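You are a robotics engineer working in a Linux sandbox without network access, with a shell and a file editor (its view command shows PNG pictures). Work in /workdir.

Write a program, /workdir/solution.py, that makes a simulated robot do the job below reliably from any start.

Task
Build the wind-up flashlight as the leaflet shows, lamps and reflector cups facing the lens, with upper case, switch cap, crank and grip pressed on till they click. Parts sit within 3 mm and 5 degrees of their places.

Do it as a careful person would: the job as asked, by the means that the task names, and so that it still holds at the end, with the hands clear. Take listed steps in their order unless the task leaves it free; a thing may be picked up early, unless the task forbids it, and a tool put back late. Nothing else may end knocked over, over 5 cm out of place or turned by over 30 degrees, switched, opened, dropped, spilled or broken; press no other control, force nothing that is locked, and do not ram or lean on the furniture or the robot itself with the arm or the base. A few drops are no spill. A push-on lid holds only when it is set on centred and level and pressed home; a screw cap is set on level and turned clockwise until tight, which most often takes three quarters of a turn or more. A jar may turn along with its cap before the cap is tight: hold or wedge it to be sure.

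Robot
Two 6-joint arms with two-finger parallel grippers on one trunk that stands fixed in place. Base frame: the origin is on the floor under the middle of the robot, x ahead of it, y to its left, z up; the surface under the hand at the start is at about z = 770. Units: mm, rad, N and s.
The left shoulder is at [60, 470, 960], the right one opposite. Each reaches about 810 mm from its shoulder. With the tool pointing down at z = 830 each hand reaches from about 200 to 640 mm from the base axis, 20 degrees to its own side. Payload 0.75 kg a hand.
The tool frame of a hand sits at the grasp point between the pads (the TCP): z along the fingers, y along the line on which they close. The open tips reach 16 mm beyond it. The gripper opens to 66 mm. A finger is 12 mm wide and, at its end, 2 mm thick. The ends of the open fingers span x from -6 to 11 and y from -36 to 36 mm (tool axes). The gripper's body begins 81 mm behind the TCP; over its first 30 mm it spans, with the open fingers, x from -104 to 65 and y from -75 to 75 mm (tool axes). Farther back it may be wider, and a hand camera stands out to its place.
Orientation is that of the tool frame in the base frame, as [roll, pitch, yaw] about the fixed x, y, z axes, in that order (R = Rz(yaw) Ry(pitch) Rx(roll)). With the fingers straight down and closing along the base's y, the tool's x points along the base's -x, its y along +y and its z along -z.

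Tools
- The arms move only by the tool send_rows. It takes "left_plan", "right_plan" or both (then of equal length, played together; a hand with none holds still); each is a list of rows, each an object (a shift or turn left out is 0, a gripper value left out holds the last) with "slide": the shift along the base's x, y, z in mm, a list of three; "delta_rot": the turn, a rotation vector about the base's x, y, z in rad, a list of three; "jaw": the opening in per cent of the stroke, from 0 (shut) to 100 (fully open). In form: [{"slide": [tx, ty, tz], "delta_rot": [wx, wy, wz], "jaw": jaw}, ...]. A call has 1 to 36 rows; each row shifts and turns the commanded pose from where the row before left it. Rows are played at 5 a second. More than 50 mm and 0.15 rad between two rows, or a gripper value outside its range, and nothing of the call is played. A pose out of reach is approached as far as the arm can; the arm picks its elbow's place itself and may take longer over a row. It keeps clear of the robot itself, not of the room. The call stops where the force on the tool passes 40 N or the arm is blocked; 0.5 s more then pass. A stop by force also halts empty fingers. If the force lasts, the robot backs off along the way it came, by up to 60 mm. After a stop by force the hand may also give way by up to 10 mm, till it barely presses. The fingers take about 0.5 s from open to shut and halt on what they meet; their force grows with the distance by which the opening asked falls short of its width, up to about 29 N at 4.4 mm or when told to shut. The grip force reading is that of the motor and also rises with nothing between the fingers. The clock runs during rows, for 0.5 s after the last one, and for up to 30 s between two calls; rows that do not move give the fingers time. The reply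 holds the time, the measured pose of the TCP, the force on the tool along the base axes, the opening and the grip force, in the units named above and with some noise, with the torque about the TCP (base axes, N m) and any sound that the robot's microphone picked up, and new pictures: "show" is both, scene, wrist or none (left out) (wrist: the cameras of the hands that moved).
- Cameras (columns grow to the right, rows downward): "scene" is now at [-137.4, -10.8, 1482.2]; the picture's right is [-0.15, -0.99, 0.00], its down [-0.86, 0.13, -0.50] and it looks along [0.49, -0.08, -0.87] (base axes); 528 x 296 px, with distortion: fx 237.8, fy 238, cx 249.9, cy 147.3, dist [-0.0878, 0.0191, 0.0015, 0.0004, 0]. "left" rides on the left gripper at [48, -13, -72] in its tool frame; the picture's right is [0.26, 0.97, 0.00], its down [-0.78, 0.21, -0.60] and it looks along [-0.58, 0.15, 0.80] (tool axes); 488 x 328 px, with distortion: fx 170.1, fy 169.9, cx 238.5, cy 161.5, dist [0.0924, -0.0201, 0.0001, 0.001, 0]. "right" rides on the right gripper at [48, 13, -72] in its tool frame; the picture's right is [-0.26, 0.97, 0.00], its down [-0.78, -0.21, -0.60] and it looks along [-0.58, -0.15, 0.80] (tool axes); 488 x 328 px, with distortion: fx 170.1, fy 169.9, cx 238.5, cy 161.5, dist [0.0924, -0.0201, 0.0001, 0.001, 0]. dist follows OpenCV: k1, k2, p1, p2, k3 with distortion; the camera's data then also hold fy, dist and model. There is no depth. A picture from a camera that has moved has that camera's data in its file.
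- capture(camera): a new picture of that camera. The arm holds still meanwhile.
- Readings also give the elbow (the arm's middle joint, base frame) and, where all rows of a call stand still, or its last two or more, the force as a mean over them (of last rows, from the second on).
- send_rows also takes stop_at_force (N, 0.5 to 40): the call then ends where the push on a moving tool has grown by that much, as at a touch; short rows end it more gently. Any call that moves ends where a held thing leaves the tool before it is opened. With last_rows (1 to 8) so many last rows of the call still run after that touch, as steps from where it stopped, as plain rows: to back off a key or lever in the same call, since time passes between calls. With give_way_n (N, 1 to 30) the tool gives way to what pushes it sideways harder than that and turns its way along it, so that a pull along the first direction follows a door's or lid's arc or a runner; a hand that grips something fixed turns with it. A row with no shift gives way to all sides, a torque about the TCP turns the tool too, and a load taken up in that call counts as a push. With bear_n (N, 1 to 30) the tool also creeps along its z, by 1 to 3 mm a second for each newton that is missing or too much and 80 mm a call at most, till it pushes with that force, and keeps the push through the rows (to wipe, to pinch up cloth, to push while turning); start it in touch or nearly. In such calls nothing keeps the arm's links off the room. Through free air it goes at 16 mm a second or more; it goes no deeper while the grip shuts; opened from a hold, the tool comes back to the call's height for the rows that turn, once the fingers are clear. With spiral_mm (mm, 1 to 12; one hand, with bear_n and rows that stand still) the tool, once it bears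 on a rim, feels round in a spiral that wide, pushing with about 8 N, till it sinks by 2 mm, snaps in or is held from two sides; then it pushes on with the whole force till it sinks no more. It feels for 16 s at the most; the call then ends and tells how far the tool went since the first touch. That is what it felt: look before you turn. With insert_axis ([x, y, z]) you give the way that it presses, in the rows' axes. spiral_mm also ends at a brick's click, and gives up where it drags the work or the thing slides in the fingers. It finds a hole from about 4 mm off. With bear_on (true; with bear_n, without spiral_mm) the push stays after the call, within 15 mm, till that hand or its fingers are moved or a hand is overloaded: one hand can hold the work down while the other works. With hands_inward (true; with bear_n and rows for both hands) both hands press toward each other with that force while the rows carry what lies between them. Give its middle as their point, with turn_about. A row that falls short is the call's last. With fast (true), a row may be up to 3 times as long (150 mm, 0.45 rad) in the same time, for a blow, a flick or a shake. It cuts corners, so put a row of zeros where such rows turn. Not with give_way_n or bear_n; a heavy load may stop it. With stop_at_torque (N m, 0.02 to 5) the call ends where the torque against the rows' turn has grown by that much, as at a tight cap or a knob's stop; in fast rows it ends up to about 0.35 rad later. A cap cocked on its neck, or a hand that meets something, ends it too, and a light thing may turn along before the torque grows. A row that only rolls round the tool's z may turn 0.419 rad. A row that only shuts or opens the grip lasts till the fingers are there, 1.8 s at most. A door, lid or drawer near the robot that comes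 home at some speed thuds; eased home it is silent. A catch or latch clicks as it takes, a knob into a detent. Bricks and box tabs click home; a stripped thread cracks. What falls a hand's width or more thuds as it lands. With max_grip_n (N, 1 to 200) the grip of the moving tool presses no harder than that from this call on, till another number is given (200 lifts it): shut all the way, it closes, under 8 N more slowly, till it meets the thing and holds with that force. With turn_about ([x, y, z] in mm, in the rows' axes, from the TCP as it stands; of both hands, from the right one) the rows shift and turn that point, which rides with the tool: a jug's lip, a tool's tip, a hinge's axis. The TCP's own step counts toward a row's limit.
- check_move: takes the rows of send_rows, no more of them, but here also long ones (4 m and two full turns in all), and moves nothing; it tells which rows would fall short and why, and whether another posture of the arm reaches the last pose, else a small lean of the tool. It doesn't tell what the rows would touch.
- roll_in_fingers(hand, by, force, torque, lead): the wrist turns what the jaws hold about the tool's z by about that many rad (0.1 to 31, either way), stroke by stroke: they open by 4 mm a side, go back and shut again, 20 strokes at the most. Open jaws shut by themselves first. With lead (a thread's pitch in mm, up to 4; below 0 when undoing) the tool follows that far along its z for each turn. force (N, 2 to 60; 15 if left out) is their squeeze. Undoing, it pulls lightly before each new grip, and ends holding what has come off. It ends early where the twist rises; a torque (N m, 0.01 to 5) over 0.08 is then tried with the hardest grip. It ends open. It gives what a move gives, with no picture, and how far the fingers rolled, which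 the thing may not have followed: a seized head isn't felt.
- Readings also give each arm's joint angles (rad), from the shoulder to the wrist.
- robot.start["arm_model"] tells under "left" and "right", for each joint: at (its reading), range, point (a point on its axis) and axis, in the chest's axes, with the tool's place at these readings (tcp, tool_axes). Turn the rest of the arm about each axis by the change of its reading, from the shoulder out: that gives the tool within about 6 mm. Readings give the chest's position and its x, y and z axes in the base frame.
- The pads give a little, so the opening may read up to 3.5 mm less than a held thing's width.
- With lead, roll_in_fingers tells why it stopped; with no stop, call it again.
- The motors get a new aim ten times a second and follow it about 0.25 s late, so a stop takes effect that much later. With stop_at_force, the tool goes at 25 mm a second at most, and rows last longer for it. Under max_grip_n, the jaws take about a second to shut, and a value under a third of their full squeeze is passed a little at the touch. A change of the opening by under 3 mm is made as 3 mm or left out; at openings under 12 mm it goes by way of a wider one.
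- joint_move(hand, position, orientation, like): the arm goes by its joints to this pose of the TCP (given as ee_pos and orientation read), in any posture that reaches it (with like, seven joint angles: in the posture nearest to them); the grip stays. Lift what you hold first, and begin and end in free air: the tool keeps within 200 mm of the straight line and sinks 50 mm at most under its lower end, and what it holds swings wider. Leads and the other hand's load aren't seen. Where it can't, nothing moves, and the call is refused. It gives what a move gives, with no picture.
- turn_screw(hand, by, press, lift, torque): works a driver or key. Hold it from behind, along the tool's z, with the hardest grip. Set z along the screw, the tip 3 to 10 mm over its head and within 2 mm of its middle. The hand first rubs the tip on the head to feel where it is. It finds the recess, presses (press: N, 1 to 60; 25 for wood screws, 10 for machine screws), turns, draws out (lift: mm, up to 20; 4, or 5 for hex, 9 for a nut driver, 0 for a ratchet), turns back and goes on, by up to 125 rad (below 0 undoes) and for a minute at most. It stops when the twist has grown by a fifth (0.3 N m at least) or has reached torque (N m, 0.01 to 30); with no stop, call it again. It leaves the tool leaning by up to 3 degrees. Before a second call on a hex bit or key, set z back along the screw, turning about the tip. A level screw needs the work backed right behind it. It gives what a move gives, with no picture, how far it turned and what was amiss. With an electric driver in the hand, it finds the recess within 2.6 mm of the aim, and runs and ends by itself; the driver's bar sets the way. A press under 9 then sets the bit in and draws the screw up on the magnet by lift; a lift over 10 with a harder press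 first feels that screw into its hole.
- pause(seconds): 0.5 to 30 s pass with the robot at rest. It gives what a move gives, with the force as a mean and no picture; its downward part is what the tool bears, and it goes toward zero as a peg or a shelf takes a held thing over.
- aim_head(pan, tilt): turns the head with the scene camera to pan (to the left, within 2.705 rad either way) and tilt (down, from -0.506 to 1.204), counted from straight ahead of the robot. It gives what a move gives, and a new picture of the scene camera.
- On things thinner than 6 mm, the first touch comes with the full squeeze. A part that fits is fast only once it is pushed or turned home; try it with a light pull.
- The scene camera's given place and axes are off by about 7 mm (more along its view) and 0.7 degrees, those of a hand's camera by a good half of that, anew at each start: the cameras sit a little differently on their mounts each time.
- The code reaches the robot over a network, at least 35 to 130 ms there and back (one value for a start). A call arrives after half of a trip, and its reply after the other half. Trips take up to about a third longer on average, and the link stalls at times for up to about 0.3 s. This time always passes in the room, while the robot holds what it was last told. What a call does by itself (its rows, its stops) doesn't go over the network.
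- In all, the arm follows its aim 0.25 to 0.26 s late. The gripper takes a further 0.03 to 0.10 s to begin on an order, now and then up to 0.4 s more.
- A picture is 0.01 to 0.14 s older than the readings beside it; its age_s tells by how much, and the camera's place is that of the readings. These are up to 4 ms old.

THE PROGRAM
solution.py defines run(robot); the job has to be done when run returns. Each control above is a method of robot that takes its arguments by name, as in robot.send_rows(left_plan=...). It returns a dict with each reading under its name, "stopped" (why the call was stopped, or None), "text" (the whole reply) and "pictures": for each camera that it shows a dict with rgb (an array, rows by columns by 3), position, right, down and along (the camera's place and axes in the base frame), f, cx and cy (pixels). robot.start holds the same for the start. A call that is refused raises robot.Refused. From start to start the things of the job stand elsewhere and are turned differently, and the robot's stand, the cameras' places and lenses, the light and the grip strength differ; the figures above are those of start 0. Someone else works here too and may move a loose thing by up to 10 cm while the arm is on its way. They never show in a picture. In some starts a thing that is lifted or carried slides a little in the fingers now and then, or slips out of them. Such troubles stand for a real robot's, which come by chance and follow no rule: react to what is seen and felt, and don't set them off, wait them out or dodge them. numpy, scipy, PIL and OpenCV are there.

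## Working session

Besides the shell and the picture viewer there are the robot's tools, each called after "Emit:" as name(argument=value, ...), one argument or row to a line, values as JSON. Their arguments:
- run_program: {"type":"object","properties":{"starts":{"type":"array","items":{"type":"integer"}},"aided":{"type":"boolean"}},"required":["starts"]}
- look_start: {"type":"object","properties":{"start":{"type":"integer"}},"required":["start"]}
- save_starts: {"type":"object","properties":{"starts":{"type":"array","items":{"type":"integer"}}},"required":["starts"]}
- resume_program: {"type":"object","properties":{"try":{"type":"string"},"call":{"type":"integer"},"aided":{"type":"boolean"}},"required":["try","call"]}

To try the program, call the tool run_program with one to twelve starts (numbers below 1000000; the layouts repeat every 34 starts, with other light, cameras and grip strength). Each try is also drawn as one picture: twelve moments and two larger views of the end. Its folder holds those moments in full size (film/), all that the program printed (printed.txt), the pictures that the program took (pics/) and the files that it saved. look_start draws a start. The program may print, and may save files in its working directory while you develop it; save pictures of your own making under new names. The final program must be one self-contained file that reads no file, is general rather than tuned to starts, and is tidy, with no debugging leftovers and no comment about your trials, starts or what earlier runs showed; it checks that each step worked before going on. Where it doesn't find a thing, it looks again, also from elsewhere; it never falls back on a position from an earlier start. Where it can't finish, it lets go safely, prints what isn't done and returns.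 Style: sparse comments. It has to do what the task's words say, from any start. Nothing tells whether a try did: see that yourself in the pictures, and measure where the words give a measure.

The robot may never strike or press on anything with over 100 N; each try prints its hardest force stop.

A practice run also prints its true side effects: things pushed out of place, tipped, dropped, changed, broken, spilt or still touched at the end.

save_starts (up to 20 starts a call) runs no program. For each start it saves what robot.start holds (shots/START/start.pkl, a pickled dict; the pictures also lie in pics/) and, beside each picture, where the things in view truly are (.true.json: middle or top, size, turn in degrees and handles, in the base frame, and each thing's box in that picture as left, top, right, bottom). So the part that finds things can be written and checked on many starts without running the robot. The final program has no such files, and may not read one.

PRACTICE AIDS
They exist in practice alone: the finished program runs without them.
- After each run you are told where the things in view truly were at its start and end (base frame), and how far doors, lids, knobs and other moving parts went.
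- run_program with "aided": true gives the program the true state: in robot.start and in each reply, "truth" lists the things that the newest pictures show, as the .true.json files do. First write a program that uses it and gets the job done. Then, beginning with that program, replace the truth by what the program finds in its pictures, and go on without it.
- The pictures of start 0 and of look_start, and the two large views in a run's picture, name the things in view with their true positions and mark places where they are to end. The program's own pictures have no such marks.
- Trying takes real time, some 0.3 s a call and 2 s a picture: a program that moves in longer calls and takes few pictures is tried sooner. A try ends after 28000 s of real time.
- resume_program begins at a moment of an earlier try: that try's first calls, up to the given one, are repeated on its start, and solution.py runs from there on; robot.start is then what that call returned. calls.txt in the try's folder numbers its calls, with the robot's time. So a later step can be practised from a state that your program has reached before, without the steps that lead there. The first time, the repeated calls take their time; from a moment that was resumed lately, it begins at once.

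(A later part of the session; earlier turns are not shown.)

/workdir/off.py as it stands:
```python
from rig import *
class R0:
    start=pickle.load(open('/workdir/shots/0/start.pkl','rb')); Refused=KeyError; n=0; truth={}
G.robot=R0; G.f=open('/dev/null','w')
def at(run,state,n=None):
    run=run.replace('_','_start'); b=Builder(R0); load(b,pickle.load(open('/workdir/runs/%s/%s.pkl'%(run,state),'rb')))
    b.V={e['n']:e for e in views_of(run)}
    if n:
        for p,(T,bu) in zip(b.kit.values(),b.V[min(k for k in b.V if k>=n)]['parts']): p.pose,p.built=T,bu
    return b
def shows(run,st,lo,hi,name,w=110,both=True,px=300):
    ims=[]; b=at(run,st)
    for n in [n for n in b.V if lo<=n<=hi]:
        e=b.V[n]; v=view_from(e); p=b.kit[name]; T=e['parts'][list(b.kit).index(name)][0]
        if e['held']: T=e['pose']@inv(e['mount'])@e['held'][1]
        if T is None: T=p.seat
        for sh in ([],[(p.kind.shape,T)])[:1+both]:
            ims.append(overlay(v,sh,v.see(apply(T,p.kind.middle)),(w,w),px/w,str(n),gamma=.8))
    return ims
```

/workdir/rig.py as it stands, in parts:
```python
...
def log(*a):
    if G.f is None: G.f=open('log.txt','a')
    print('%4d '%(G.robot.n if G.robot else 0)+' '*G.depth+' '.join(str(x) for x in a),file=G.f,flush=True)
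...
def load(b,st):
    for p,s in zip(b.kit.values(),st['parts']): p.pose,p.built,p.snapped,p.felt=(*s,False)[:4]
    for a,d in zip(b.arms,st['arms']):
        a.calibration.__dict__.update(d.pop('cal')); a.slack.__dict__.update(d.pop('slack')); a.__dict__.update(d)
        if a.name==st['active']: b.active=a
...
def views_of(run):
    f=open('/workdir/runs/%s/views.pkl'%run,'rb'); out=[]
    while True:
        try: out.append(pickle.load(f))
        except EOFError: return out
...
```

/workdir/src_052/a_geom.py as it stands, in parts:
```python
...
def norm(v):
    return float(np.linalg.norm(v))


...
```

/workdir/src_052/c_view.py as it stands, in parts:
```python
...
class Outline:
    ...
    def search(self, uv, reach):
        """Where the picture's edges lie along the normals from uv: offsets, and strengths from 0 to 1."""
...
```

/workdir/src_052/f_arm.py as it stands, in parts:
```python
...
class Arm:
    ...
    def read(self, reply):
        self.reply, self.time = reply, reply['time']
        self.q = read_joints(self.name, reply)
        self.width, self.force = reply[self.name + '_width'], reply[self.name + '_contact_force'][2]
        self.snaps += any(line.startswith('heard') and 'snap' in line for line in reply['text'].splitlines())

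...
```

```bash
cd /workdir
python - <<'E'
import json,numpy as np
for run,n in (('053_start273','885_right'),('053_start273','933_right')):
    j=json.load(open(f'/workdir/runs/{run}/pics/{n}.json'))
    C=np.c_[j['right'],j['down'],j['along']]
    M=np.c_[[-.26,.97,0],[-.78,-.21,-.6],[-.58,-.15,.8]]
    R=C@np.linalg.inv(M); print(n,j['position'],np.round(R[:,2],2),np.round(R[:,1],2),np.degrees(np.arccos(-R[2,2]/np.linalg.norm(R[:,2]))))
E
awk 'NR>800 && NR<900{printf "%s:%.1f ",$1,$2-p}{p=$2}' runs/053_start273/calls.txt; echo; grep -n -A48 "^class Fit" src/c_view.py; grep -n -A26 "^def hunt" src/*.py | cut -d- -f3-; sed -n 1,37p src/h_search.py | tail -12; sed -n 1,165p rig.py | grep -n "^def \|^class " 
```

```text
885_right [388.1, -10.2, 878.6] [ 0.74 -0.28 -0.61] [0.35 0.93 0.  ] 52.24847887211626
933_right [410.9, -87.0, 935.2] [ 0.14  0.12 -0.98] [-0.69  0.72 -0.  ] 10.470100848591448
801:5.6 802:0.8 803:8.0 804:1.4 805:0.7 806:10.2 807:3.1 808:0.8 809:1.3 810:0.8 811:1.1 812:0.8 813:0.7 814:0.8 815:0.8 816:0.8 817:0.8 818:0.7 819:1.4 820:1.0 821:1.0 822:0.9 823:5.7 824:0.7 825:1.5 826:0.8 827:1.3 828:0.8 829:0.8 830:1.0 831:0.9 832:0.8 833:1.0 834:13.1 835:1.6 836:1.6 837:1.6 838:1.5 839:1.6 840:2.5 841:0.9 842:1.0 843:1.0 844:0.9 845:4.8 846:0.7 847:6.0 848:0.8 849:8.1 850:2.8 851:0.7 852:10.6 853:2.8 854:0.8 855:1.4 856:0.7 857:1.2 858:0.8 859:0.8 860:1.0 861:0.9 862:1.0 863:0.8 864:1.0 865:1.3 866:1.0 867:1.0 868:1.0 869:0.7 870:6.7 871:0.7 872:1.6 873:0.8 874:1.3 875:1.0 876:1.0 877:0.8 878:0.9 879:0.8 880:1.0 881:1.0 882:0.9 883:1.0 884:1.6 885:1.6 886:1.8 887:1.5 888:1.6 889:1.6 890:1.6 891:1.5 892:1.6 893:1.7 894:0.8 895:0.7 896:0.8 897:1.2 898:1.0 899:0.9 
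201:class Fit:
202-    """Refines the pose of a shape so that its edges lie on those in the views, where bright things bloom a little.
203-
204-    score: the share of the edges that are found; support: the same, but high only if they are found on all sides."""
205-
206-    def __init__(self, views, shape, T, info, others=(), reaches=(5, 3, 2, 1.5), prior=None):
207-        prior = T if prior is None else prior
208-        self.info, self.score, self.support, self.count = info, 0.0, 0.0, 0
209-        drawn, outlines = None, []
210-        for reach in reaches:
211-            if drawn is None or norm(gap(T, drawn) * [1, 1, 1, 25, 25, 25]) > 1.0:
212-                drawn = T
213-                outlines = [o for o in (Outline(v, shape, T, others) for v in views) if len(o.uv) > 3]
214-            if not outlines:
215-                break
216-            rows, offsets, strengths = [], [], []
217-            for o in outlines:
218-                uv, J = edge_rows(o, T)
219-                offset, strength = o.search(uv, reach)
220-                rows.append(J)
221-                offsets.append(offset)
222-                strengths.append(strength)
223-            J, offset, strength = np.vstack(rows), np.concatenate(offsets), np.concatenate(strengths)
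224-            worth = np.concatenate([np.where(o.border, 1.0, 0.4) * np.minimum(o.length, 1.5) for o in outlines])
225-            J = np.c_[J, np.concatenate([o.border for o in outlines])]
226-            known = block_diag(info, 0.4 ** -2)
227-            x, away = np.zeros(7), np.r_[gap(T, prior), 0]
228-            for width in np.array([1.0, 0.6, 0.4, 0.3, 0.25]) * reach:
229-                w = 0.3 * worth * strength / (1 + ((offset - J @ x) / width) ** 2) ** 2 / (0.35 + 0.25 * reach) ** 2
230-                H = known + J.T @ (w[:, None] * J)
231-                x = np.linalg.solve(H, J.T @ (w * offset) - known @ away)
232-            self.info = H[:6, :6] - np.outer(H[6, :6], H[6, :6]) / H[6, 6]
233-            T = nudge(T, x[:6])
234-            self.hits = strength * np.exp(-0.5 * ((offset - J @ x) / 0.6) ** 2)
235-            self.count, self.score = float(worth.sum()), float(worth @ self.hits / worth.sum())
236-        if self.count and outlines:
237-            sides = np.concatenate([8 * k + 4 * ((o.outer == HOLE) | (o.inner == HOLE)) + (o.normal > 0) @ [1, 2]
238-                                    for k, o in enumerate(outlines)])
239-            weight = np.bincount(sides, worth)
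240-            rates = (np.bincount(sides, worth * self.hits) + 0.5 * self.score + 1e-6) / (weight + 0.5)
241-            self.support = float(np.exp(np.average(np.log(rates), weights=np.sqrt(weight))))
242-        self.T, self.outlines = T, outlines
243-
244-
245-def slide(outline, radius, step=1.5, count=1):
246-    """The best shifts of an outline across its picture, as (score, shift in pixels)."""
247-    view = outline.view
248-    if view.slopes is None:
249-        t = cv2.GaussianBlur(view.tones, (0, 0), 0.8) * np.float32([1, 2.5, 2.5])
src/c_view.py:269:def hunt(views, shape, T, info, others=(), tries=1):
    """A fit from a rough pose: it starts from several likely poses, each slid to where it suits a view best."""
    doubt = inv(info)
    draws = np.random.default_rng(0).multivariate_normal(np.zeros(6), doubt, tries)
    draws[0] = 0
    starts = []
    for k, x in enumerate(draws):
        S = nudge(T, x)
        outline = Outline(views[k % len(views)], shape, S, others)
        if len(outline.uv) < 8:
            continue
        middle = apply(S, outline.X.mean(0))
        to_cam = inv(outline.view.pose)
        P = apply(to_cam, middle)
        H = np.c_[np.eye(2), -P[:2] / P[2]] * outline.view.f / P[2] @ to_cam[:3, :3]
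        H = H @ np.c_[np.eye(3), np.cross(np.eye(3), middle - S[:3, 3]).T]
        blur = H @ doubt @ H.T
        radius = np.clip(3 * np.sqrt(np.linalg.eigvalsh(blur)[-1]), 3, 60)
        centre = -H @ x
        outline.uv = outline.uv + centre
        score, d = slide(outline, radius, max(1.5, radius / 16))[0]
        starts.append((score, nudge(S, doubt @ H.T @ np.linalg.solve(blur, d + centre))))
    starts = [S for _, S in sorted(starts, key=lambda s: -s[0])[:(tries + 3) // 4]] or [T]
    fits = [Fit(views, shape, S, info, others, (6, 4, 3, 2, 1.5), T) for S in starts]
    return max(fits, key=lambda f: f.score)
    rough = frame(rot(EZ * yaw), (*case, top))
    T = hunt([view], BENCH, rough, spread([12, 12, 6], [0.7, 0.7, 3]), [(TABLE_TOP, rough)], 8).T
    return frame(rot(EZ * heading(T)), (*T[:2, 3], top))


def mat_edge(xy):
    """The distance from a place to the mat's nearest edge, the way out across that edge, and the point on it."""
    inside = np.array([xy[0] - MAT_X[0], MAT_X[1] - xy[0], xy[1] - MAT_Y[0], MAT_Y[1] - xy[1]])
    out = (-EX, EX, -EY, EY)[inside.argmin()]
    return abs(inside.min()), out, xy + out * inside.min()


5:class G: f=None; depth=0; ims=[]; b=None; robot=None; part=None; low=[]; shots=[]; t0=time.time(); L=None
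6:def log(*a):
9:def f1(v,d=1): return ','.join('%.*f'%(d,x) for x in np.ravel(v))
10:def pstr(p):
13:class Count:
27:def true_of(p):
33:def show(v):
43:def traced(cls,name,after=None):
55:def state(self,p,*a): return pstr(p)+true_of(p)+(' mis '+f1(p.misplacement()) if p.is_on_case() else '')
63:def send(self,steps,*a,**o):
71:def picture(part,fit,view,tag):
76:def owner(shape):
80:def hunt(views,shape,T,info,*a,**k):
91:def fitted(name):
101:def place_view(self,arm,shot,*a,**k):
109:def loosen(self,mm):
114:def save(b,name):
117:def load(b,st):
123:def build(self,part):
130:def rest_crank(self): save(self,'s13'); G.part=self.kit['crank']; _rest(self)
133:def init(self,robot): _init(self,robot); G.b=self
135:def _print(*a): log('PRINT',*a); print(*[str(x)[:100] for x in a])
137:def start(robot):
147:def resume(robot,fn,body=None):
159:def views_of(run):
164:def view_from(e):
```

```bash
cd /workdir && sed -n 43,70p rig.py; sed -n 114,165p rig.py; ls runs/047_start177; grep -n "insert\|descend" runs/047_start177/log.txt | tail -6 | cut -c1-220
```

```text
def traced(cls,name,after=None):
    f=getattr(cls,name)
    @functools.wraps(f)
    def g(self,*a,**k):
        log('>',name,*[show(v) for v in a]); G.depth+=1
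        try: r=f(self,*a,**k)
        except Exception as e:
            G.depth-=1; log('!',name,repr(e)[:200]); raise
        G.depth-=1
        if r is not None and show(r)!='.' or after: log('<',name,show(r),after(self,*a) if after else '')
        return r
    setattr(cls,name,g)
def state(self,p,*a): return pstr(p)+true_of(p)+(' mis '+f1(p.misplacement()) if p.is_on_case() else '')
for n in 'calibrate survey close_views grasp carry let_go put_down insert descend hook_over is_free press move make_room review swing_crank rest_crank withdraw in_hand confirms lead level_case put_aside drags_case'.split(): traced(Builder,n)
for n in 'track inspect seek'.split(): traced(Builder,n,state)
traced(Builder,'take_stock',lambda s,*a:'\n'+'\n'.join('        '+pstr(p)+'   was '+(f1(true_part(G.L,p.name)[0]) if G.L is not None and true_part(G.L,p.name)[0] is not None else '?') for p in s.parts))
for n in 'push feel_round'.split(): traced(Arm,n)
traced(Arm,'lower',lambda s,*a:'F%.0f'%s.force)
traced(Arm,'find_fingers')
_send=Arm.send
def send(self,steps,*a,**o):
    try: return _send(self,steps,*a,**o)
    finally:
        r=self.reply; txt=' | '.join(l[:160] for l in r['text'].split('\n') if l and not l.startswith(('left_','right_','time','chest','head pan','truth','left joints','right joints','stops so far')))
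        fr=sys._getframe(1); names=[]
        while fr.f_code.co_filename.endswith('f_arm.py'): names.append(fr.f_code.co_name); fr=fr.f_back
        log('  .',self.name[0],names[-1] if names else '',len(steps),'pad',f1(apply(self.pose,PAD)),'w%.1f'%self.width,'F'+f1(r[self.name+'_contact_force'],0),txt,('STOP '+r['stopped']) if r['stopped'] else '')
Arm.send=send
def save(b,name):
    st=dict(calls=G.robot.n,L=G.L,parts=[(p.pose,p.built,p.snapped,p.felt) for p in b.kit.values()],active=b.active and b.active.name,arms=[{k:v for k,v in a.__dict__.items() if k not in('robot','calibration','slack','reply')}|dict(cal=a.calibration.__dict__,slack=a.slack.__dict__) for a in b.arms])
    pickle.dump(st,open(name+'.pkl','wb')); log('SAVED',name,G.robot.n)
def load(b,st):
    for p,s in zip(b.kit.values(),st['parts']): p.pose,p.built,p.snapped,p.felt=(*s,False)[:4]
    for a,d in zip(b.arms,st['arms']):
        a.calibration.__dict__.update(d.pop('cal')); a.slack.__dict__.update(d.pop('slack')); a.__dict__.update(d)
        if a.name==st['active']: b.active=a
_build=Builder.build
def build(self,part):
    save(self,'s%d'%self.parts.index(part)); outer,G.part=G.part,part; n=G.robot.n
    log('==== BUILD',part.name,'robot time %.0f'%self.active.time,'real %.0f'%(time.time()-G.t0),'cpu %.0f'%time.process_time(),'MB',resource.getrusage(0).ru_maxrss//1024)
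    _build(self,part); log('==== DONE',state(self,part)); G.part=outer or part; G.summary.append('%s:%d'%(part.name.replace(' ','')[:4],G.robot.n-n))
G.summary=[]
Builder.build=build
_rest=Builder.rest_crank
def rest_crank(self): save(self,'s13'); G.part=self.kit['crank']; _rest(self)
Builder.rest_crank=rest_crank
_init=Builder.__init__
def init(self,robot): _init(self,robot); G.b=self
Builder.__init__=init
def _print(*a): log('PRINT',*a); print(*[str(x)[:100] for x in a])
dev.print=_print
def start(robot):
    G.robot=Count(robot)
    if robot.start.get('truth'): G.L=int(truth_of(robot))
    else:
        d=os.getcwd().split('start')[-1].split('/')[0]
        G.L=int(d)%34 if d.isdigit() else None
    log('layout',G.L,os.getcwd())
    try: dev.run(G.robot)
    except Exception: log(traceback.format_exc()); print(traceback.format_exc()[-600:])
    print(' '.join(G.summary),'calls',G.robot.n,'real %.0f cpu %.0f'%(time.time()-G.t0,time.process_time()))
def resume(robot,fn,body=None):
    st=pickle.load(open(fn,'rb')); G.robot=Count(robot,st['calls']); G.L=st['L']; b=Builder(G.robot); load(b,st)
    try:
        if body: body(b)
        else:
            for p in b.parts:
                if not p.built:
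                    b.build(p)
            b.rest_crank()
    except Exception: log(traceback.format_exc()); print(traceback.format_exc()[-600:])
    b.withdraw()
    print(' '.join(G.summary),'calls',G.robot.n,'real %.0f cpu %.0f'%(time.time()-G.t0,time.process_time()))
def views_of(run):
    f=open('/workdir/runs/%s/views.pkl'%run,'rb'); out=[]
    while True:
        try: out.append(pickle.load(f))
        except EOFError: return out
def view_from(e):
    v=View({**e['shot'][0],'rgb':cv2.imdecode(e['png'],1)},e['gains']); v.pose=e['pose']; v.bodies=[(Shape(fingers(e['shot'][2]),50),inv(e['mount']))]; return v
calls.txt
film
film.png
log.txt
ov0.png
ov1.png
ov2.png
ov3.png
pics
printed.txt
s0.pkl
s1.pkl
s10.pkl
s11.pkl
s12.pkl
s13.pkl
s2.pkl
s3.pkl
s4.pkl
s5.pkl
s6.pkl
s7.pkl
s8.pkl
s9.pkl
sends.pkl
solution.py
views.pkl
1877: 935  > insert left T(18.4,0.2,41.0 l0)
1896: 939   > descend left 6.0,0.0,19.1 18.5,-0.0,40.9 0.00
1911: 951   < descend True 
2014:1013  > insert right T(71.9,-1.4,55.8 l1)
2035:1017   > descend right 9.0,-0.0,18.1 71.1,-2.6,56.6 0.00
2050:1028   < descend True 
```

```bash
cd /workdir && cat > t82.py <<'E'
from off import *
import glob,re
rows=[]
for d in sorted(glob.glob('/workdir/runs/04[1467]_start*')+glob.glob('/workdir/runs/039_start*')):
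    L=open(d+'/log.txt').read().split('\n')
    k=[i for i,l in enumerate(L) if '==== BUILD grip' in l]
    if not k: continue
    L=L[k[0]:]; vs=None
    for i,l in enumerate(L):
        if '> descend' in l:
            n=int(l.split()[0])
            vs=vs or [(e['n'],e['pose'],e['mount']) for e in views_of(os.path.basename(d))]
            m,P,M=[v for v in vs if v[0]<=n][-1]; T=P@inv(M)
            j=next((j for j in range(i+1,len(L)) if '> let_go' in L[j] or '> descend' in L[j] or '> carry' in L[j]),len(L))
            seg='\n'.join(L[i:j])
            rows.append((np.degrees(np.arcsin(-P[2,2])),d[-12:],np.degrees(np.arccos(-T[2,2])),seg.count('> feel_round'),'snap' in seg))
            break
for r in sorted(rows): print('cam down %3.0f %s lean %2.0f spirals %d snap %d'%r)
E
python t82.py
```

```text
cam down -15 /039_start75 lean 69 spirals 0 snap 1
cam down -14 046_start168 lean 68 spirals 0 snap 1
cam down -14 046_start164 lean 68 spirals 1 snap 1
cam down -14 044_start128 lean 69 spirals 0 snap 1
cam down -13 044_start127 lean 68 spirals 0 snap 1
cam down -13 044_start133 lean 68 spirals 1 snap 1
cam down -13 041_start107 lean 68 spirals 0 snap 1
cam down -13 046_start174 lean 67 spirals 0 snap 1
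cam down -13 046_start175 lean 68 spirals 0 snap 1
cam down -12 047_start177 lean 67 spirals 1 snap 1
cam down -12 044_start122 lean 67 spirals 0 snap 1
cam down -12 044_start130 lean 66 spirals 0 snap 1
cam down  -3 /039_start97 lean 57 spirals 2 snap 1
cam down  -0 047_start182 lean 54 spirals 0 snap 1
cam down  -0 047_start178 lean 54 spirals 0 snap 1
cam down   0 041_start119 lean 54 spirals 1 snap 0
cam down   0 046_start165 lean 54 spirals 0 snap 1
cam down   1 046_start173 lean 54 spirals 0 snap 1
cam down   1 046_start172 lean 54 spirals 0 snap 1
cam down   1 /039_start71 lean 53 spirals 0 snap 1
cam down   1 /039_start87 lean 53 spirals 0 snap 1
cam down   1 /039_start70 lean 53 spirals 0 snap 1
cam down   2 044_start124 lean 53 spirals 0 snap 1
cam down   2 044_start125 lean 52 spirals 0 snap 1
cam down   2 046_start170 lean 52 spirals 0 snap 1
cam down   3 047_start184 lean 52 spirals 1 snap 1
cam down   3 044_start153 lean 52 spirals 1 snap 0
cam down   3 041_start108 lean 51 spirals 0 snap 1
cam down   3 047_start181 lean 51 spirals 0 snap 1
cam down   3 /039_start77 lean 51 spirals 1 snap 0
cam down   4 047_start179 lean 51 spirals 1 snap 1
cam down  62 /039_start82 lean 63 spirals 1 snap 0
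cam down  62 041_start112 lean 61 spirals 0 snap 1
cam down  63 047_start180 lean 61 spirals 0 snap 1
cam down  64 /039_start89 lean 60 spirals 1 snap 0
cam down  69 044_start129 lean 54 spirals 0 snap 1
cam down  70 046_start166 lean 53 spirals 0 snap 1
cam down  71 047_start185 lean 52 spirals 0 snap 1
cam down  71 047_start186 lean 52 spirals 0 snap 1
cam down  71 041_start118 lean 52 spirals 0 snap 1
cam down  76 /039_start76 lean 45 spirals 0 snap 1
cam down  76 041_start115 lean 46 spirals 0 snap 1
cam down  76 047_start183 lean 47 spirals 1 snap 1
cam down  77 041_start103 lean 28 spirals 0 snap 1
cam down  78 044_start135 lean 44 spirals 0 snap 1
cam down  78 046_start171 lean 30 spirals 0 snap 1
```

```bash
cd /workdir; for r in 044_start153 041_start119 047_start179 047_start184; do echo "== $r"; awk '/==== BUILD grip/{g=1} g&&/> descend/&&!d{d=1} d&&/> let_go/{exit} d' runs/$r/log.txt | grep -v "> lower\|< lower" | sed 's/  */ /g; s/ w1[0-9.]*//' | cut -c1-170 | tail -24; done; sed -n '/def lower/,/def push/p' src/f_arm.py
```

```text
== 044_start153
 975 < carry T(70.0,-4.7,56.1 l3) 
 975 > descend right 7.9,-0.2,19.4 70.2,-5.1,56.1 0.00
 976 . r settle 2 pad 70.6,-1.7,74.3 F-4,-6,2 
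 977 . r settle 2 pad 69.8,-3.0,75.3 F-2,-5,-0 
 978 . r settle 1 pad 70.6,-3.7,74.0 F3,6,-1 
 979 . r settle 2 pad 70.7,-3.8,73.7 F-2,-5,-1 
 980 . r settle 1 pad 69.3,-2.8,76.0 F-1,-3,0 
 981 . r settle 2 pad 71.3,-4.1,72.8 F2,6,-1 
 982 . r lower 2 pad 69.0,-2.6,71.9 F-4,-7,3 
 983 . r lower 2 pad 69.5,-2.6,71.6 F2,7,2 
 984 . r lower 1 pad 70.5,-2.5,70.9 F3,7,4 
 985 . r lower 2 pad 71.4,-2.4,70.5 F2,6,5 
 986 . r lower 2 pad 71.7,-2.2,70.4 F-2,-4,6 
 986 > feel_round 3.50
 987 . r feel_round 2 pad 73.4,-6.2,63.0 F-1,-0,1 the right tool went since the first touch: [-4.1, -1.5, -7.4] | stopped in row 2 (right hand): it sank and bears again, 
 987 < descend True 
 987 > push 7.9,-0.2,19.4 31.00 47.57
 988 . r push 5 pad 74.2,-8.5,60.9 F2,1,11 
 989 . r push 5 pad 74.2,-9.0,60.8 F2,0,11 
 990 . r push 5 pad 74.7,-11.6,59.8 F2,-1,19 
 991 . r push 5 pad 74.1,-12.7,59.4 F-0,-1,19 
 992 . r push 5 pad 73.0,-18.5,54.8 F2,3,19 heard: snap 
 993 . r push 5 pad 71.0,-17.6,55.9 F-3,-2,7 
 993 < push True 
== 041_start119
1191 > descend right 6.8,0.0,19.2 71.5,-2.8,56.1 0.00
1192 . r settle 2 pad 72.1,-1.6,74.8 F3,7,-3 
1193 . r settle 2 pad 72.2,-2.2,73.2 F3,6,-1 
1194 . r settle 1 pad 72.0,-2.0,73.5 F2,5,-2 
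1195 . r lower 2 pad 71.7,-1.9,71.7 F2,4,-0 
1196 . r lower 2 pad 71.5,-1.7,71.2 F-2,-3,2 
1197 . r lower 1 pad 71.5,-1.3,71.0 F-2,-4,4 
1198 . r lower 1 pad 71.1,-0.5,71.2 F-4,-6,5 
1199 . r lower 2 pad 71.4,-0.7,70.9 F1,3,4 
1200 . r lower 2 pad 72.3,-1.0,70.0 F3,3,6 
1200 > feel_round 3.50
1201 . r feel_round 2 pad 72.9,-5.6,63.4 F-1,-1,1 the right tool went since the first touch: [-4.3, -0.3, -6.7] | stopped in row 2 (right hand): it sank and bears again, 
1201 < descend True 
1201 > push 6.8,0.0,19.2 31.00 47.58
1202 . r push 5 pad 73.4,-8.8,60.7 F-0,1,12 
1203 . r push 5 pad 73.2,-9.0,60.7 F2,2,10 
1204 . r push 5 pad 77.4,-24.2,36.8 F0,1,6 
1204 < push False 
== 047_start179
 932 > descend left 7.9,0.0,18.8 71.9,2.4,55.4 0.00
 933 . l settle 2 pad 73.8,1.6,72.6 F0,0,2 
 934 . l settle 2 pad 74.2,1.8,73.0 F-6,3,1 
 935 . l lower 1 pad 74.8,2.6,71.6 F-7,4,1 
 936 . l lower 2 pad 75.3,2.4,71.4 F3,-0,2 
 937 . l lower 2 pad 75.7,1.6,70.6 F4,-3,3 
 938 . l lower 2 pad 75.9,0.4,70.5 F5,-5,6 
 938 > feel_round 3.50
 939 . l feel_round 2 pad 72.6,-0.4,63.8 F-0,-0,1 the left tool went since the first touch: [-0.6, 3.2, -6.6] | stopped in row 2 (left hand): it sank and bears again, or 
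 939 < descend True 
 939 > push 7.9,0.0,18.8 31.00 46.87
 940 . l push 5 pad 72.5,-3.6,61.7 F2,-4,12 heard: snap 
 941 . l push 5 pad 71.7,-2.3,63.1 F-5,2,2 
 941 < push True 
== 047_start184
1401 > descend right 8.3,-0.0,19.0 72.1,-0.8,55.8 0.00
1402 . r settle 2 pad 73.4,1.1,73.3 F-2,-3,2 
1403 . r settle 2 pad 73.1,1.0,73.4 F-3,-4,2 
1404 . r settle 1 pad 71.8,2.0,75.1 F-5,-5,1 
1405 . r settle 2 pad 72.6,1.9,74.2 F3,3,-1 
1406 . r settle 2 pad 72.7,1.6,73.9 F2,3,-1 
1407 . r settle 1 pad 73.3,1.4,73.7 F4,5,-2 
1408 . r lower 2 pad 74.0,1.4,72.0 F3,4,2 
1409 . r lower 2 pad 73.9,1.8,71.9 F-5,-7,4 
1410 . r lower 1 pad 73.3,3.3,72.0 F-4,-8,6 
1410 > feel_round 3.50
1411 . r feel_round 2 pad 69.9,1.8,64.7 F-1,-2,1 the right tool went since the first touch: [-1.4, 3.5, -7.2] | stopped in row 2 (right hand): it sank and bears again, or
1411 < descend True 
1411 > push 8.3,-0.0,19.0 31.00 47.35
1412 . r push 5 pad 72.8,-0.7,61.7 F1,-2,11 heard: snap 
1413 . r push 5 pad 71.7,-0.0,64.2 F1,1,2 
1413 < push True 
    def lower(self, point, goal, depth, guided=-np.inf, force=TOUCH):
        """Lowers a point of the tool over a goal until it is down to depth or bears with a force; returns its height.

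        Below the height guided, it is left to the seat to steer."""
        before = np.inf
        for _ in range(22):
            here = apply(self.pose, point)
            height = here[2] - goal[2]
            if height < depth + 0.4 or self.force > force + 4 * (before - height > 1):
                break
            before = height
            self.step(point, np.r_[(here if height < guided else goal)[:2], goal[2] + max(height - 2.4, depth - 0.6)])
        return apply(self.pose, point)[2] - goal[2]

    def ease(self):
        for _ in range(4):
            if self.force > self.TOUCH - 1:
                self.slide([EZ * min(0.6 * self.force - 1.5, 3)], free=False)

    def rise(self, height):
        start = apply(self.pose, PAD)
        for z in np.linspace(0, 1, int(height / 5) + 2)[1:] ** 1.3 * height:
            self.step(PAD, start + EZ * z)

    def travel(self, T, lift, jaw=None):
        """A move by the joints, raised wherever lift(pose) asks for it."""
        joints, tool = self.calibration.joints, self.calibration.tool
        start, end = (shift(z=lift(S)) @ S for S in (self.pose, T))
        q0, q1 = joints(start), joints(end)
        poses = [tool(q0 + (q1 - q0) * t) for t in np.linspace(0, 1, 13)]
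        n = int(sum(max(norm(d[:3]) / 30, norm(d[3:]) / 0.1) for d in map(gap, poses[1:], poses))) + 3
        t = np.arange(1, n) / n
        poses = [tool(q0 + (q1 - q0) * k) for k in 0.35 * t + 0.65 * t * t * (3 - 2 * t)]
        lifts = np.array([lift(S) for S in poses])
        poses = [shift(z=(lifts - 8 * np.abs(np.arange(n - 1) - k)).max()) @ S for k, S in enumerate(poses)]
        up = straight(self.pose, start)
        self.follow([joints(S) for S in up + poses + [end] + straight(end, T)], jaw=jaw, jaw_step=len(up))

    def bear(self, point, force):
        """Loads the joints so that a point of the tool, which is in touch, pushes down with a force."""
        upward = self.calibration.tool(self.q, apply(self.pose, point))[1][2, :6]
        load = -upward * np.clip(force - self.force, -20, 6) / self.STIFFNESS
        self.aim(self.q + self.slack.lead.mean(1) + np.outer([0, 0.33, 0.67, 1, 1, 1], load), free=False)

    def push(self, point, limit, floor):
```

```bash
cd /workdir; sed -n 1,150p src/f_arm.py
```

```text
# ---------------------------------------------------------------- one arm

class Trouble(Exception):
    """A step that did not work."""


class Slack:
    """How far each joint's command leads it within its friction band, tracked by a particle filter."""
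    BAND = np.array([3, 14, 8, 3, 4, 3]) * 1e-3

    def __init__(self, n=400):
        self.random = np.random.default_rng(1)
        self.band = self.BAND[:, None] * np.exp(0.3 * self.random.normal(size=(6, n)))
        self.forget()

    def forget(self):
        self.lead = self.band * self.random.uniform(-1, 1, self.band.shape)

    def follow(self, orders, moved, seconds, noise, free):
        """Updates the particles after a run of orders. When the tool is not free, the lead beyond the band is a push."""
        shape = self.band.shape
        orders = orders[..., None] + np.zeros(shape)
        orders[-1] += noise @ self.random.normal(size=(noise.shape[1], shape[1]))
        held, lead = self.lead, self.lead + orders.sum(0)
        if not free:
            self.lead = lead - moved[:, None]
            return
        for order in orders:
            held = np.clip(held + order, -self.band, self.band)
        held *= np.exp(-seconds / 17)
        off = (lead - held - moved[:, None]) / (0.0006 + 0.05 * np.abs(moved[:, None]))
        weight = np.cumsum((1 + off ** 2 / 4) ** -2.5, 1)
        picks = np.array([np.searchsorted(w, (np.arange(shape[1]) + 0.5) / shape[1] * w[-1]) for w in weight])
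        self.lead = np.take_along_axis(held, picks, 1)
        usual = self.BAND[:, None]
        band = np.take_along_axis(self.band, picks, 1)
        self.band = usual * (band / usual) ** 0.995 * np.exp(0.025 * self.random.normal(size=shape))

    def best_shift(self, to_joints, to_miss, miss):
        """The shift of the command that is likeliest to remove a miss."""
        band, lead = self.band[:, ::8], self.lead[:, ::8]
        best = np.linalg.solve(to_miss @ to_joints, miss)
        for width in 5.0, 2.5, 1.2, 0.6, 0.3, 0.15:
            shifts = best + width * np.r_[np.zeros((1, 3)), self.random.normal(size=(150, 3))]
            ahead = lead + (shifts @ to_joints.T)[..., None]
            gain = to_miss @ (ahead - 0.95 * np.clip(ahead, -band, band))
            cost = ((gain.mean(2) - miss) ** 2 + 0.4 * gain.var(2)).sum(1) + 0.004 * (shifts ** 2).sum(1)
            best = shifts[cost.argmin()]
        return best


def straight(start, end):
    """Poses along a straight move that slows down at its end."""
    d = gap(end, start)
    size = max(norm(d[:3]) / 12, norm(d[3:]) / 0.08)
    n = int(size) + 2 if size > 0.05 else 0
    return [nudge(start, d * (1 - (1 - (k + 1) / n) ** 1.6)) for k in range(n)]


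class Arm:
    STIFFNESS, TOUCH = np.array([43, 265, 227, 10, 37, 10]) * 1e3, 5.5

    def __init__(self, robot, name):
        self.robot, self.name, self.side = robot, name, 1 if name == 'right' else -1
        self.calibration, self.slack = Calibration(self.side), Slack()
        self.gains, self.snaps = np.ones(3), 0
        self.read(robot.start)
        self.mount = inv(forward(self.side, self.q) @ self.calibration.flange()) @ View(robot.start['pictures'][name]).pose

    def read(self, reply):
        self.reply, self.time = reply, reply['time']
        self.q = read_joints(self.name, reply)
        self.width, self.force = reply[self.name + '_width'], reply[self.name + '_contact_force'][2]
        self.snaps += any(line.startswith('heard') and 'snap' in line for line in reply['text'].splitlines())

    @property
    def pose(self):
        return self.calibration.tool(self.q)

    def sag(self, q):
        return chain(self.side, q)[1][2] * [0, 4.2e-5, 2.5e-5, 0, 0, 0]

    def aim(self, aims, **options):
        """Moves the joints' commands from the first of aims through the others."""
        poses = [forward(self.side, q + self.sag(q)) for q in aims]
        return self.send(list(map(gap, poses[1:], poses)), np.diff(aims, axis=0), **options)

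    def send(self, steps, orders=np.zeros((1, 6)), jaw=None, free=True, jaw_step=0, **options):
        """Plays steps (shift and turn) that change the joints' commands by orders."""
        rows = []
        for k, d in enumerate(steps):
            n = int(max(norm(d[:3]) / 48, norm(d[3:]) / 0.145)) + 1
            rows += [dict(slide=(d[:3] / n).tolist(), delta_rot=(d[3:] / n).tolist()) for _ in range(n)]
            if k == jaw_step and jaw is not None:
                rows[-n]['jaw'] = float(np.clip(jaw / 0.66, 0, 100))
        q, then = self.q, self.time
        for k in range(0, len(rows), 36):
            try:
                self.read(self.robot.send_rows(**{self.name + '_plan': rows[k:k + 36]}, **options))
            except self.robot.Refused as refusal:
                raise Trouble(refusal)
            stopped = self.reply['stopped']
            if stopped or 'out of reach' in self.reply['text'] or 'bear_n' in options:
                self.slack.forget()
                if 'bear_n' in options or 'now the measured one' in (stopped or ''):
                    self.slack.lead -= 0.6 * self.sag(self.q)[:, None]
                if stopped and free:
                    raise Trouble(stopped)
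                return
        rough = np.linalg.pinv(chain(self.side, self.q)[1])[:, 3:] * 0.004 * np.any(np.array(steps)[:, 3:])
        noise = np.c_[np.eye(6) * 0.0005 * np.any(steps), rough]
        free = free and (len(rows) > 3 or abs(self.force) < self.TOUCH)
        self.slack.follow(orders, self.q - q, min(self.time - then - 0.2 * len(rows), 20), noise, free)

    def follow(self, path, **options):
        """Goes along joint angles, taking up the slack wherever a joint turns round."""
        path = np.vstack([self.q, path])
        band, leads = self.slack.band.mean(1), [self.slack.lead.mean(1)]
        for step in np.diff(path, axis=0):
            leads.append(np.clip(leads[-1] + 6 * step, -0.9 * band, 0.9 * band))
        self.aim(path + leads, **options)

    def to_joints(self):
        return np.linalg.pinv(chain(self.side, self.q + self.slack.lead.mean(1))[1])[:, :3]

    def slide(self, shifts, **options):
        """Pure shifts of the command; they are carried out more finely than turns."""
        return self.send([np.r_[d, 0, 0, 0] for d in shifts], shifts @ self.to_joints().T, **options)

    def line(self, T, **options):
        self.follow([self.calibration.joints(S) for S in straight(self.pose, T) or [T]], **options)

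    def step(self, point, goal, **options):
        """One fine step that brings a point of the tool to a goal."""
        here = apply(self.pose, point)
        W = np.diag([1, 1, 0.5])
        J = self.calibration.tool(self.q, here)[1][:3, :6]
        d = self.slack.best_shift(self.to_joints(), W @ J, W @ (goal - here))
        return self.slide([0.75 * d, 0.25 * d] if norm(d) > 3 else [d], **options)

    def settle(self, point, goal, tolerance=0.4, tries=6):
        for _ in range(tries):
            if norm((goal - apply(self.pose, point)) * [1, 1, 0.4]) < tolerance or self.force > self.TOUCH + 1:
                return
            self.step(point, goal)
        if norm((goal - apply(self.pose, point)) * [1, 1, 0.4]) > 3.5:
            raise Trouble('the hand does not get there')
```

```bash
cd /workdir && cat > t83.py <<'E'
import glob,re,numpy as np,collections
D=collections.defaultdict(list)
for d in sorted(glob.glob('/workdir/runs/04[1467]_start*')):
    part=None; last=None; cur=None; how=None
    for l in open(d+'/log.txt'):
        m=re.search(r'==== BUILD (.*) robot',l)
        if m: part=m[1]
        m=re.search(r'> (insert|press) ',l)
        if m: how=m[1]
        if '> push' in l: cur=[last]
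        m=re.search(r' pad ([-\d.,]+) .*F[-\d]+,[-\d]+,([-\d]+)',l)
        if m:
            last=np.array(list(map(float,m[1].split(','))))
            if cur is not None and cur[-1] is not None:
                if 'snap' in l: D[part,how].append((max([np.hypot(*(p-cur[0])[:2]) for p in cur]),int(m[2]))); cur=None
                else: cur.append(last)
        if '< push' in l: cur=None
for k,v in D.items(): v=np.array(v); print(k,len(v),'drift before snap',np.round(np.sort(v[:,0])[-5:],1),'F',np.percentile(v[:,1],[0,50,90,100]))
E
python t83.py; cat ed.py; grep -n "^def align" -A4 src/a_geom.py; grep -n "^def spread\|^def about" -A6 src/*.py | cut -d- -f3- | head -20
```

```text
('upper case', 'insert') 37 drift before snap [2.6 2.6 2.9 3.  3.1] F [12. 18. 20. 22.]
('switch cap', 'insert') 36 drift before snap [2.1 2.3 2.4 2.6 3.1] F [10.  18.  22.5 25. ]
('crank', 'insert') 37 drift before snap [2.5 3.1 3.6 3.6 3.8] F [10.  17.  21.4 25. ]
('grip', 'insert') 34 drift before snap [4.3 4.5 6.5 6.5 7.3] F [ 7.  17.5 24.  27. ]
('upper case', 'press') 1 drift before snap [1.6] F [14. 14. 14. 14.]
def sub(fn, old, new, n=1):
    fn='/workdir/'+fn; s=open(fn).read(); assert s.count(old)>=1, (fn, old[:60]); assert n!=1 or s.count(old)==1,(fn,old[:60],s.count(old)); open(fn,'w').write(s.replace(old,new))
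def between(fn, a, b, new):
    fn='/workdir/'+fn; s=open(fn).read(); i=s.index(a); j=s.index(b,i+1) if b else len(s); open(fn,'w').write(s[:i]+new+s[j:])
64:def align(a, b):
65-    """The shortest rotation that takes direction a to b."""
66-    a, b = unit(a), unit(b)
67-    axis = np.cross(a, b)
68-    if norm(axis) < 1e-9:
src/c_view.py:177:def spread(shift_mm, turn_deg, axes=None):
    """The information matrix of a pose that is known to these sigmas, along the given axes."""
    sigma = np.r_[np.ones(3) * shift_mm, np.ones(3) * turn_deg * DEG]
    A = np.kron(np.eye(2), np.eye(3) if axes is None else axes)
    return A @ np.diag(sigma ** -2.0) @ A.T


src/c_view.py:184:def about(info, point):
    """Information on a pose about a point, told about an origin from which the point lies so."""
    lever = np.eye(6)
    lever[:3, 3:] = np.cross(np.eye(3), point).T
    return lever.T @ info @ lever



src/h_search.py:128:def about_middle(kind, T, x):
    return nudge(T @ shift(*kind.middle), x) @ shift(*-kind.middle)


def polish(kind, views, best, others, tries=10):
```

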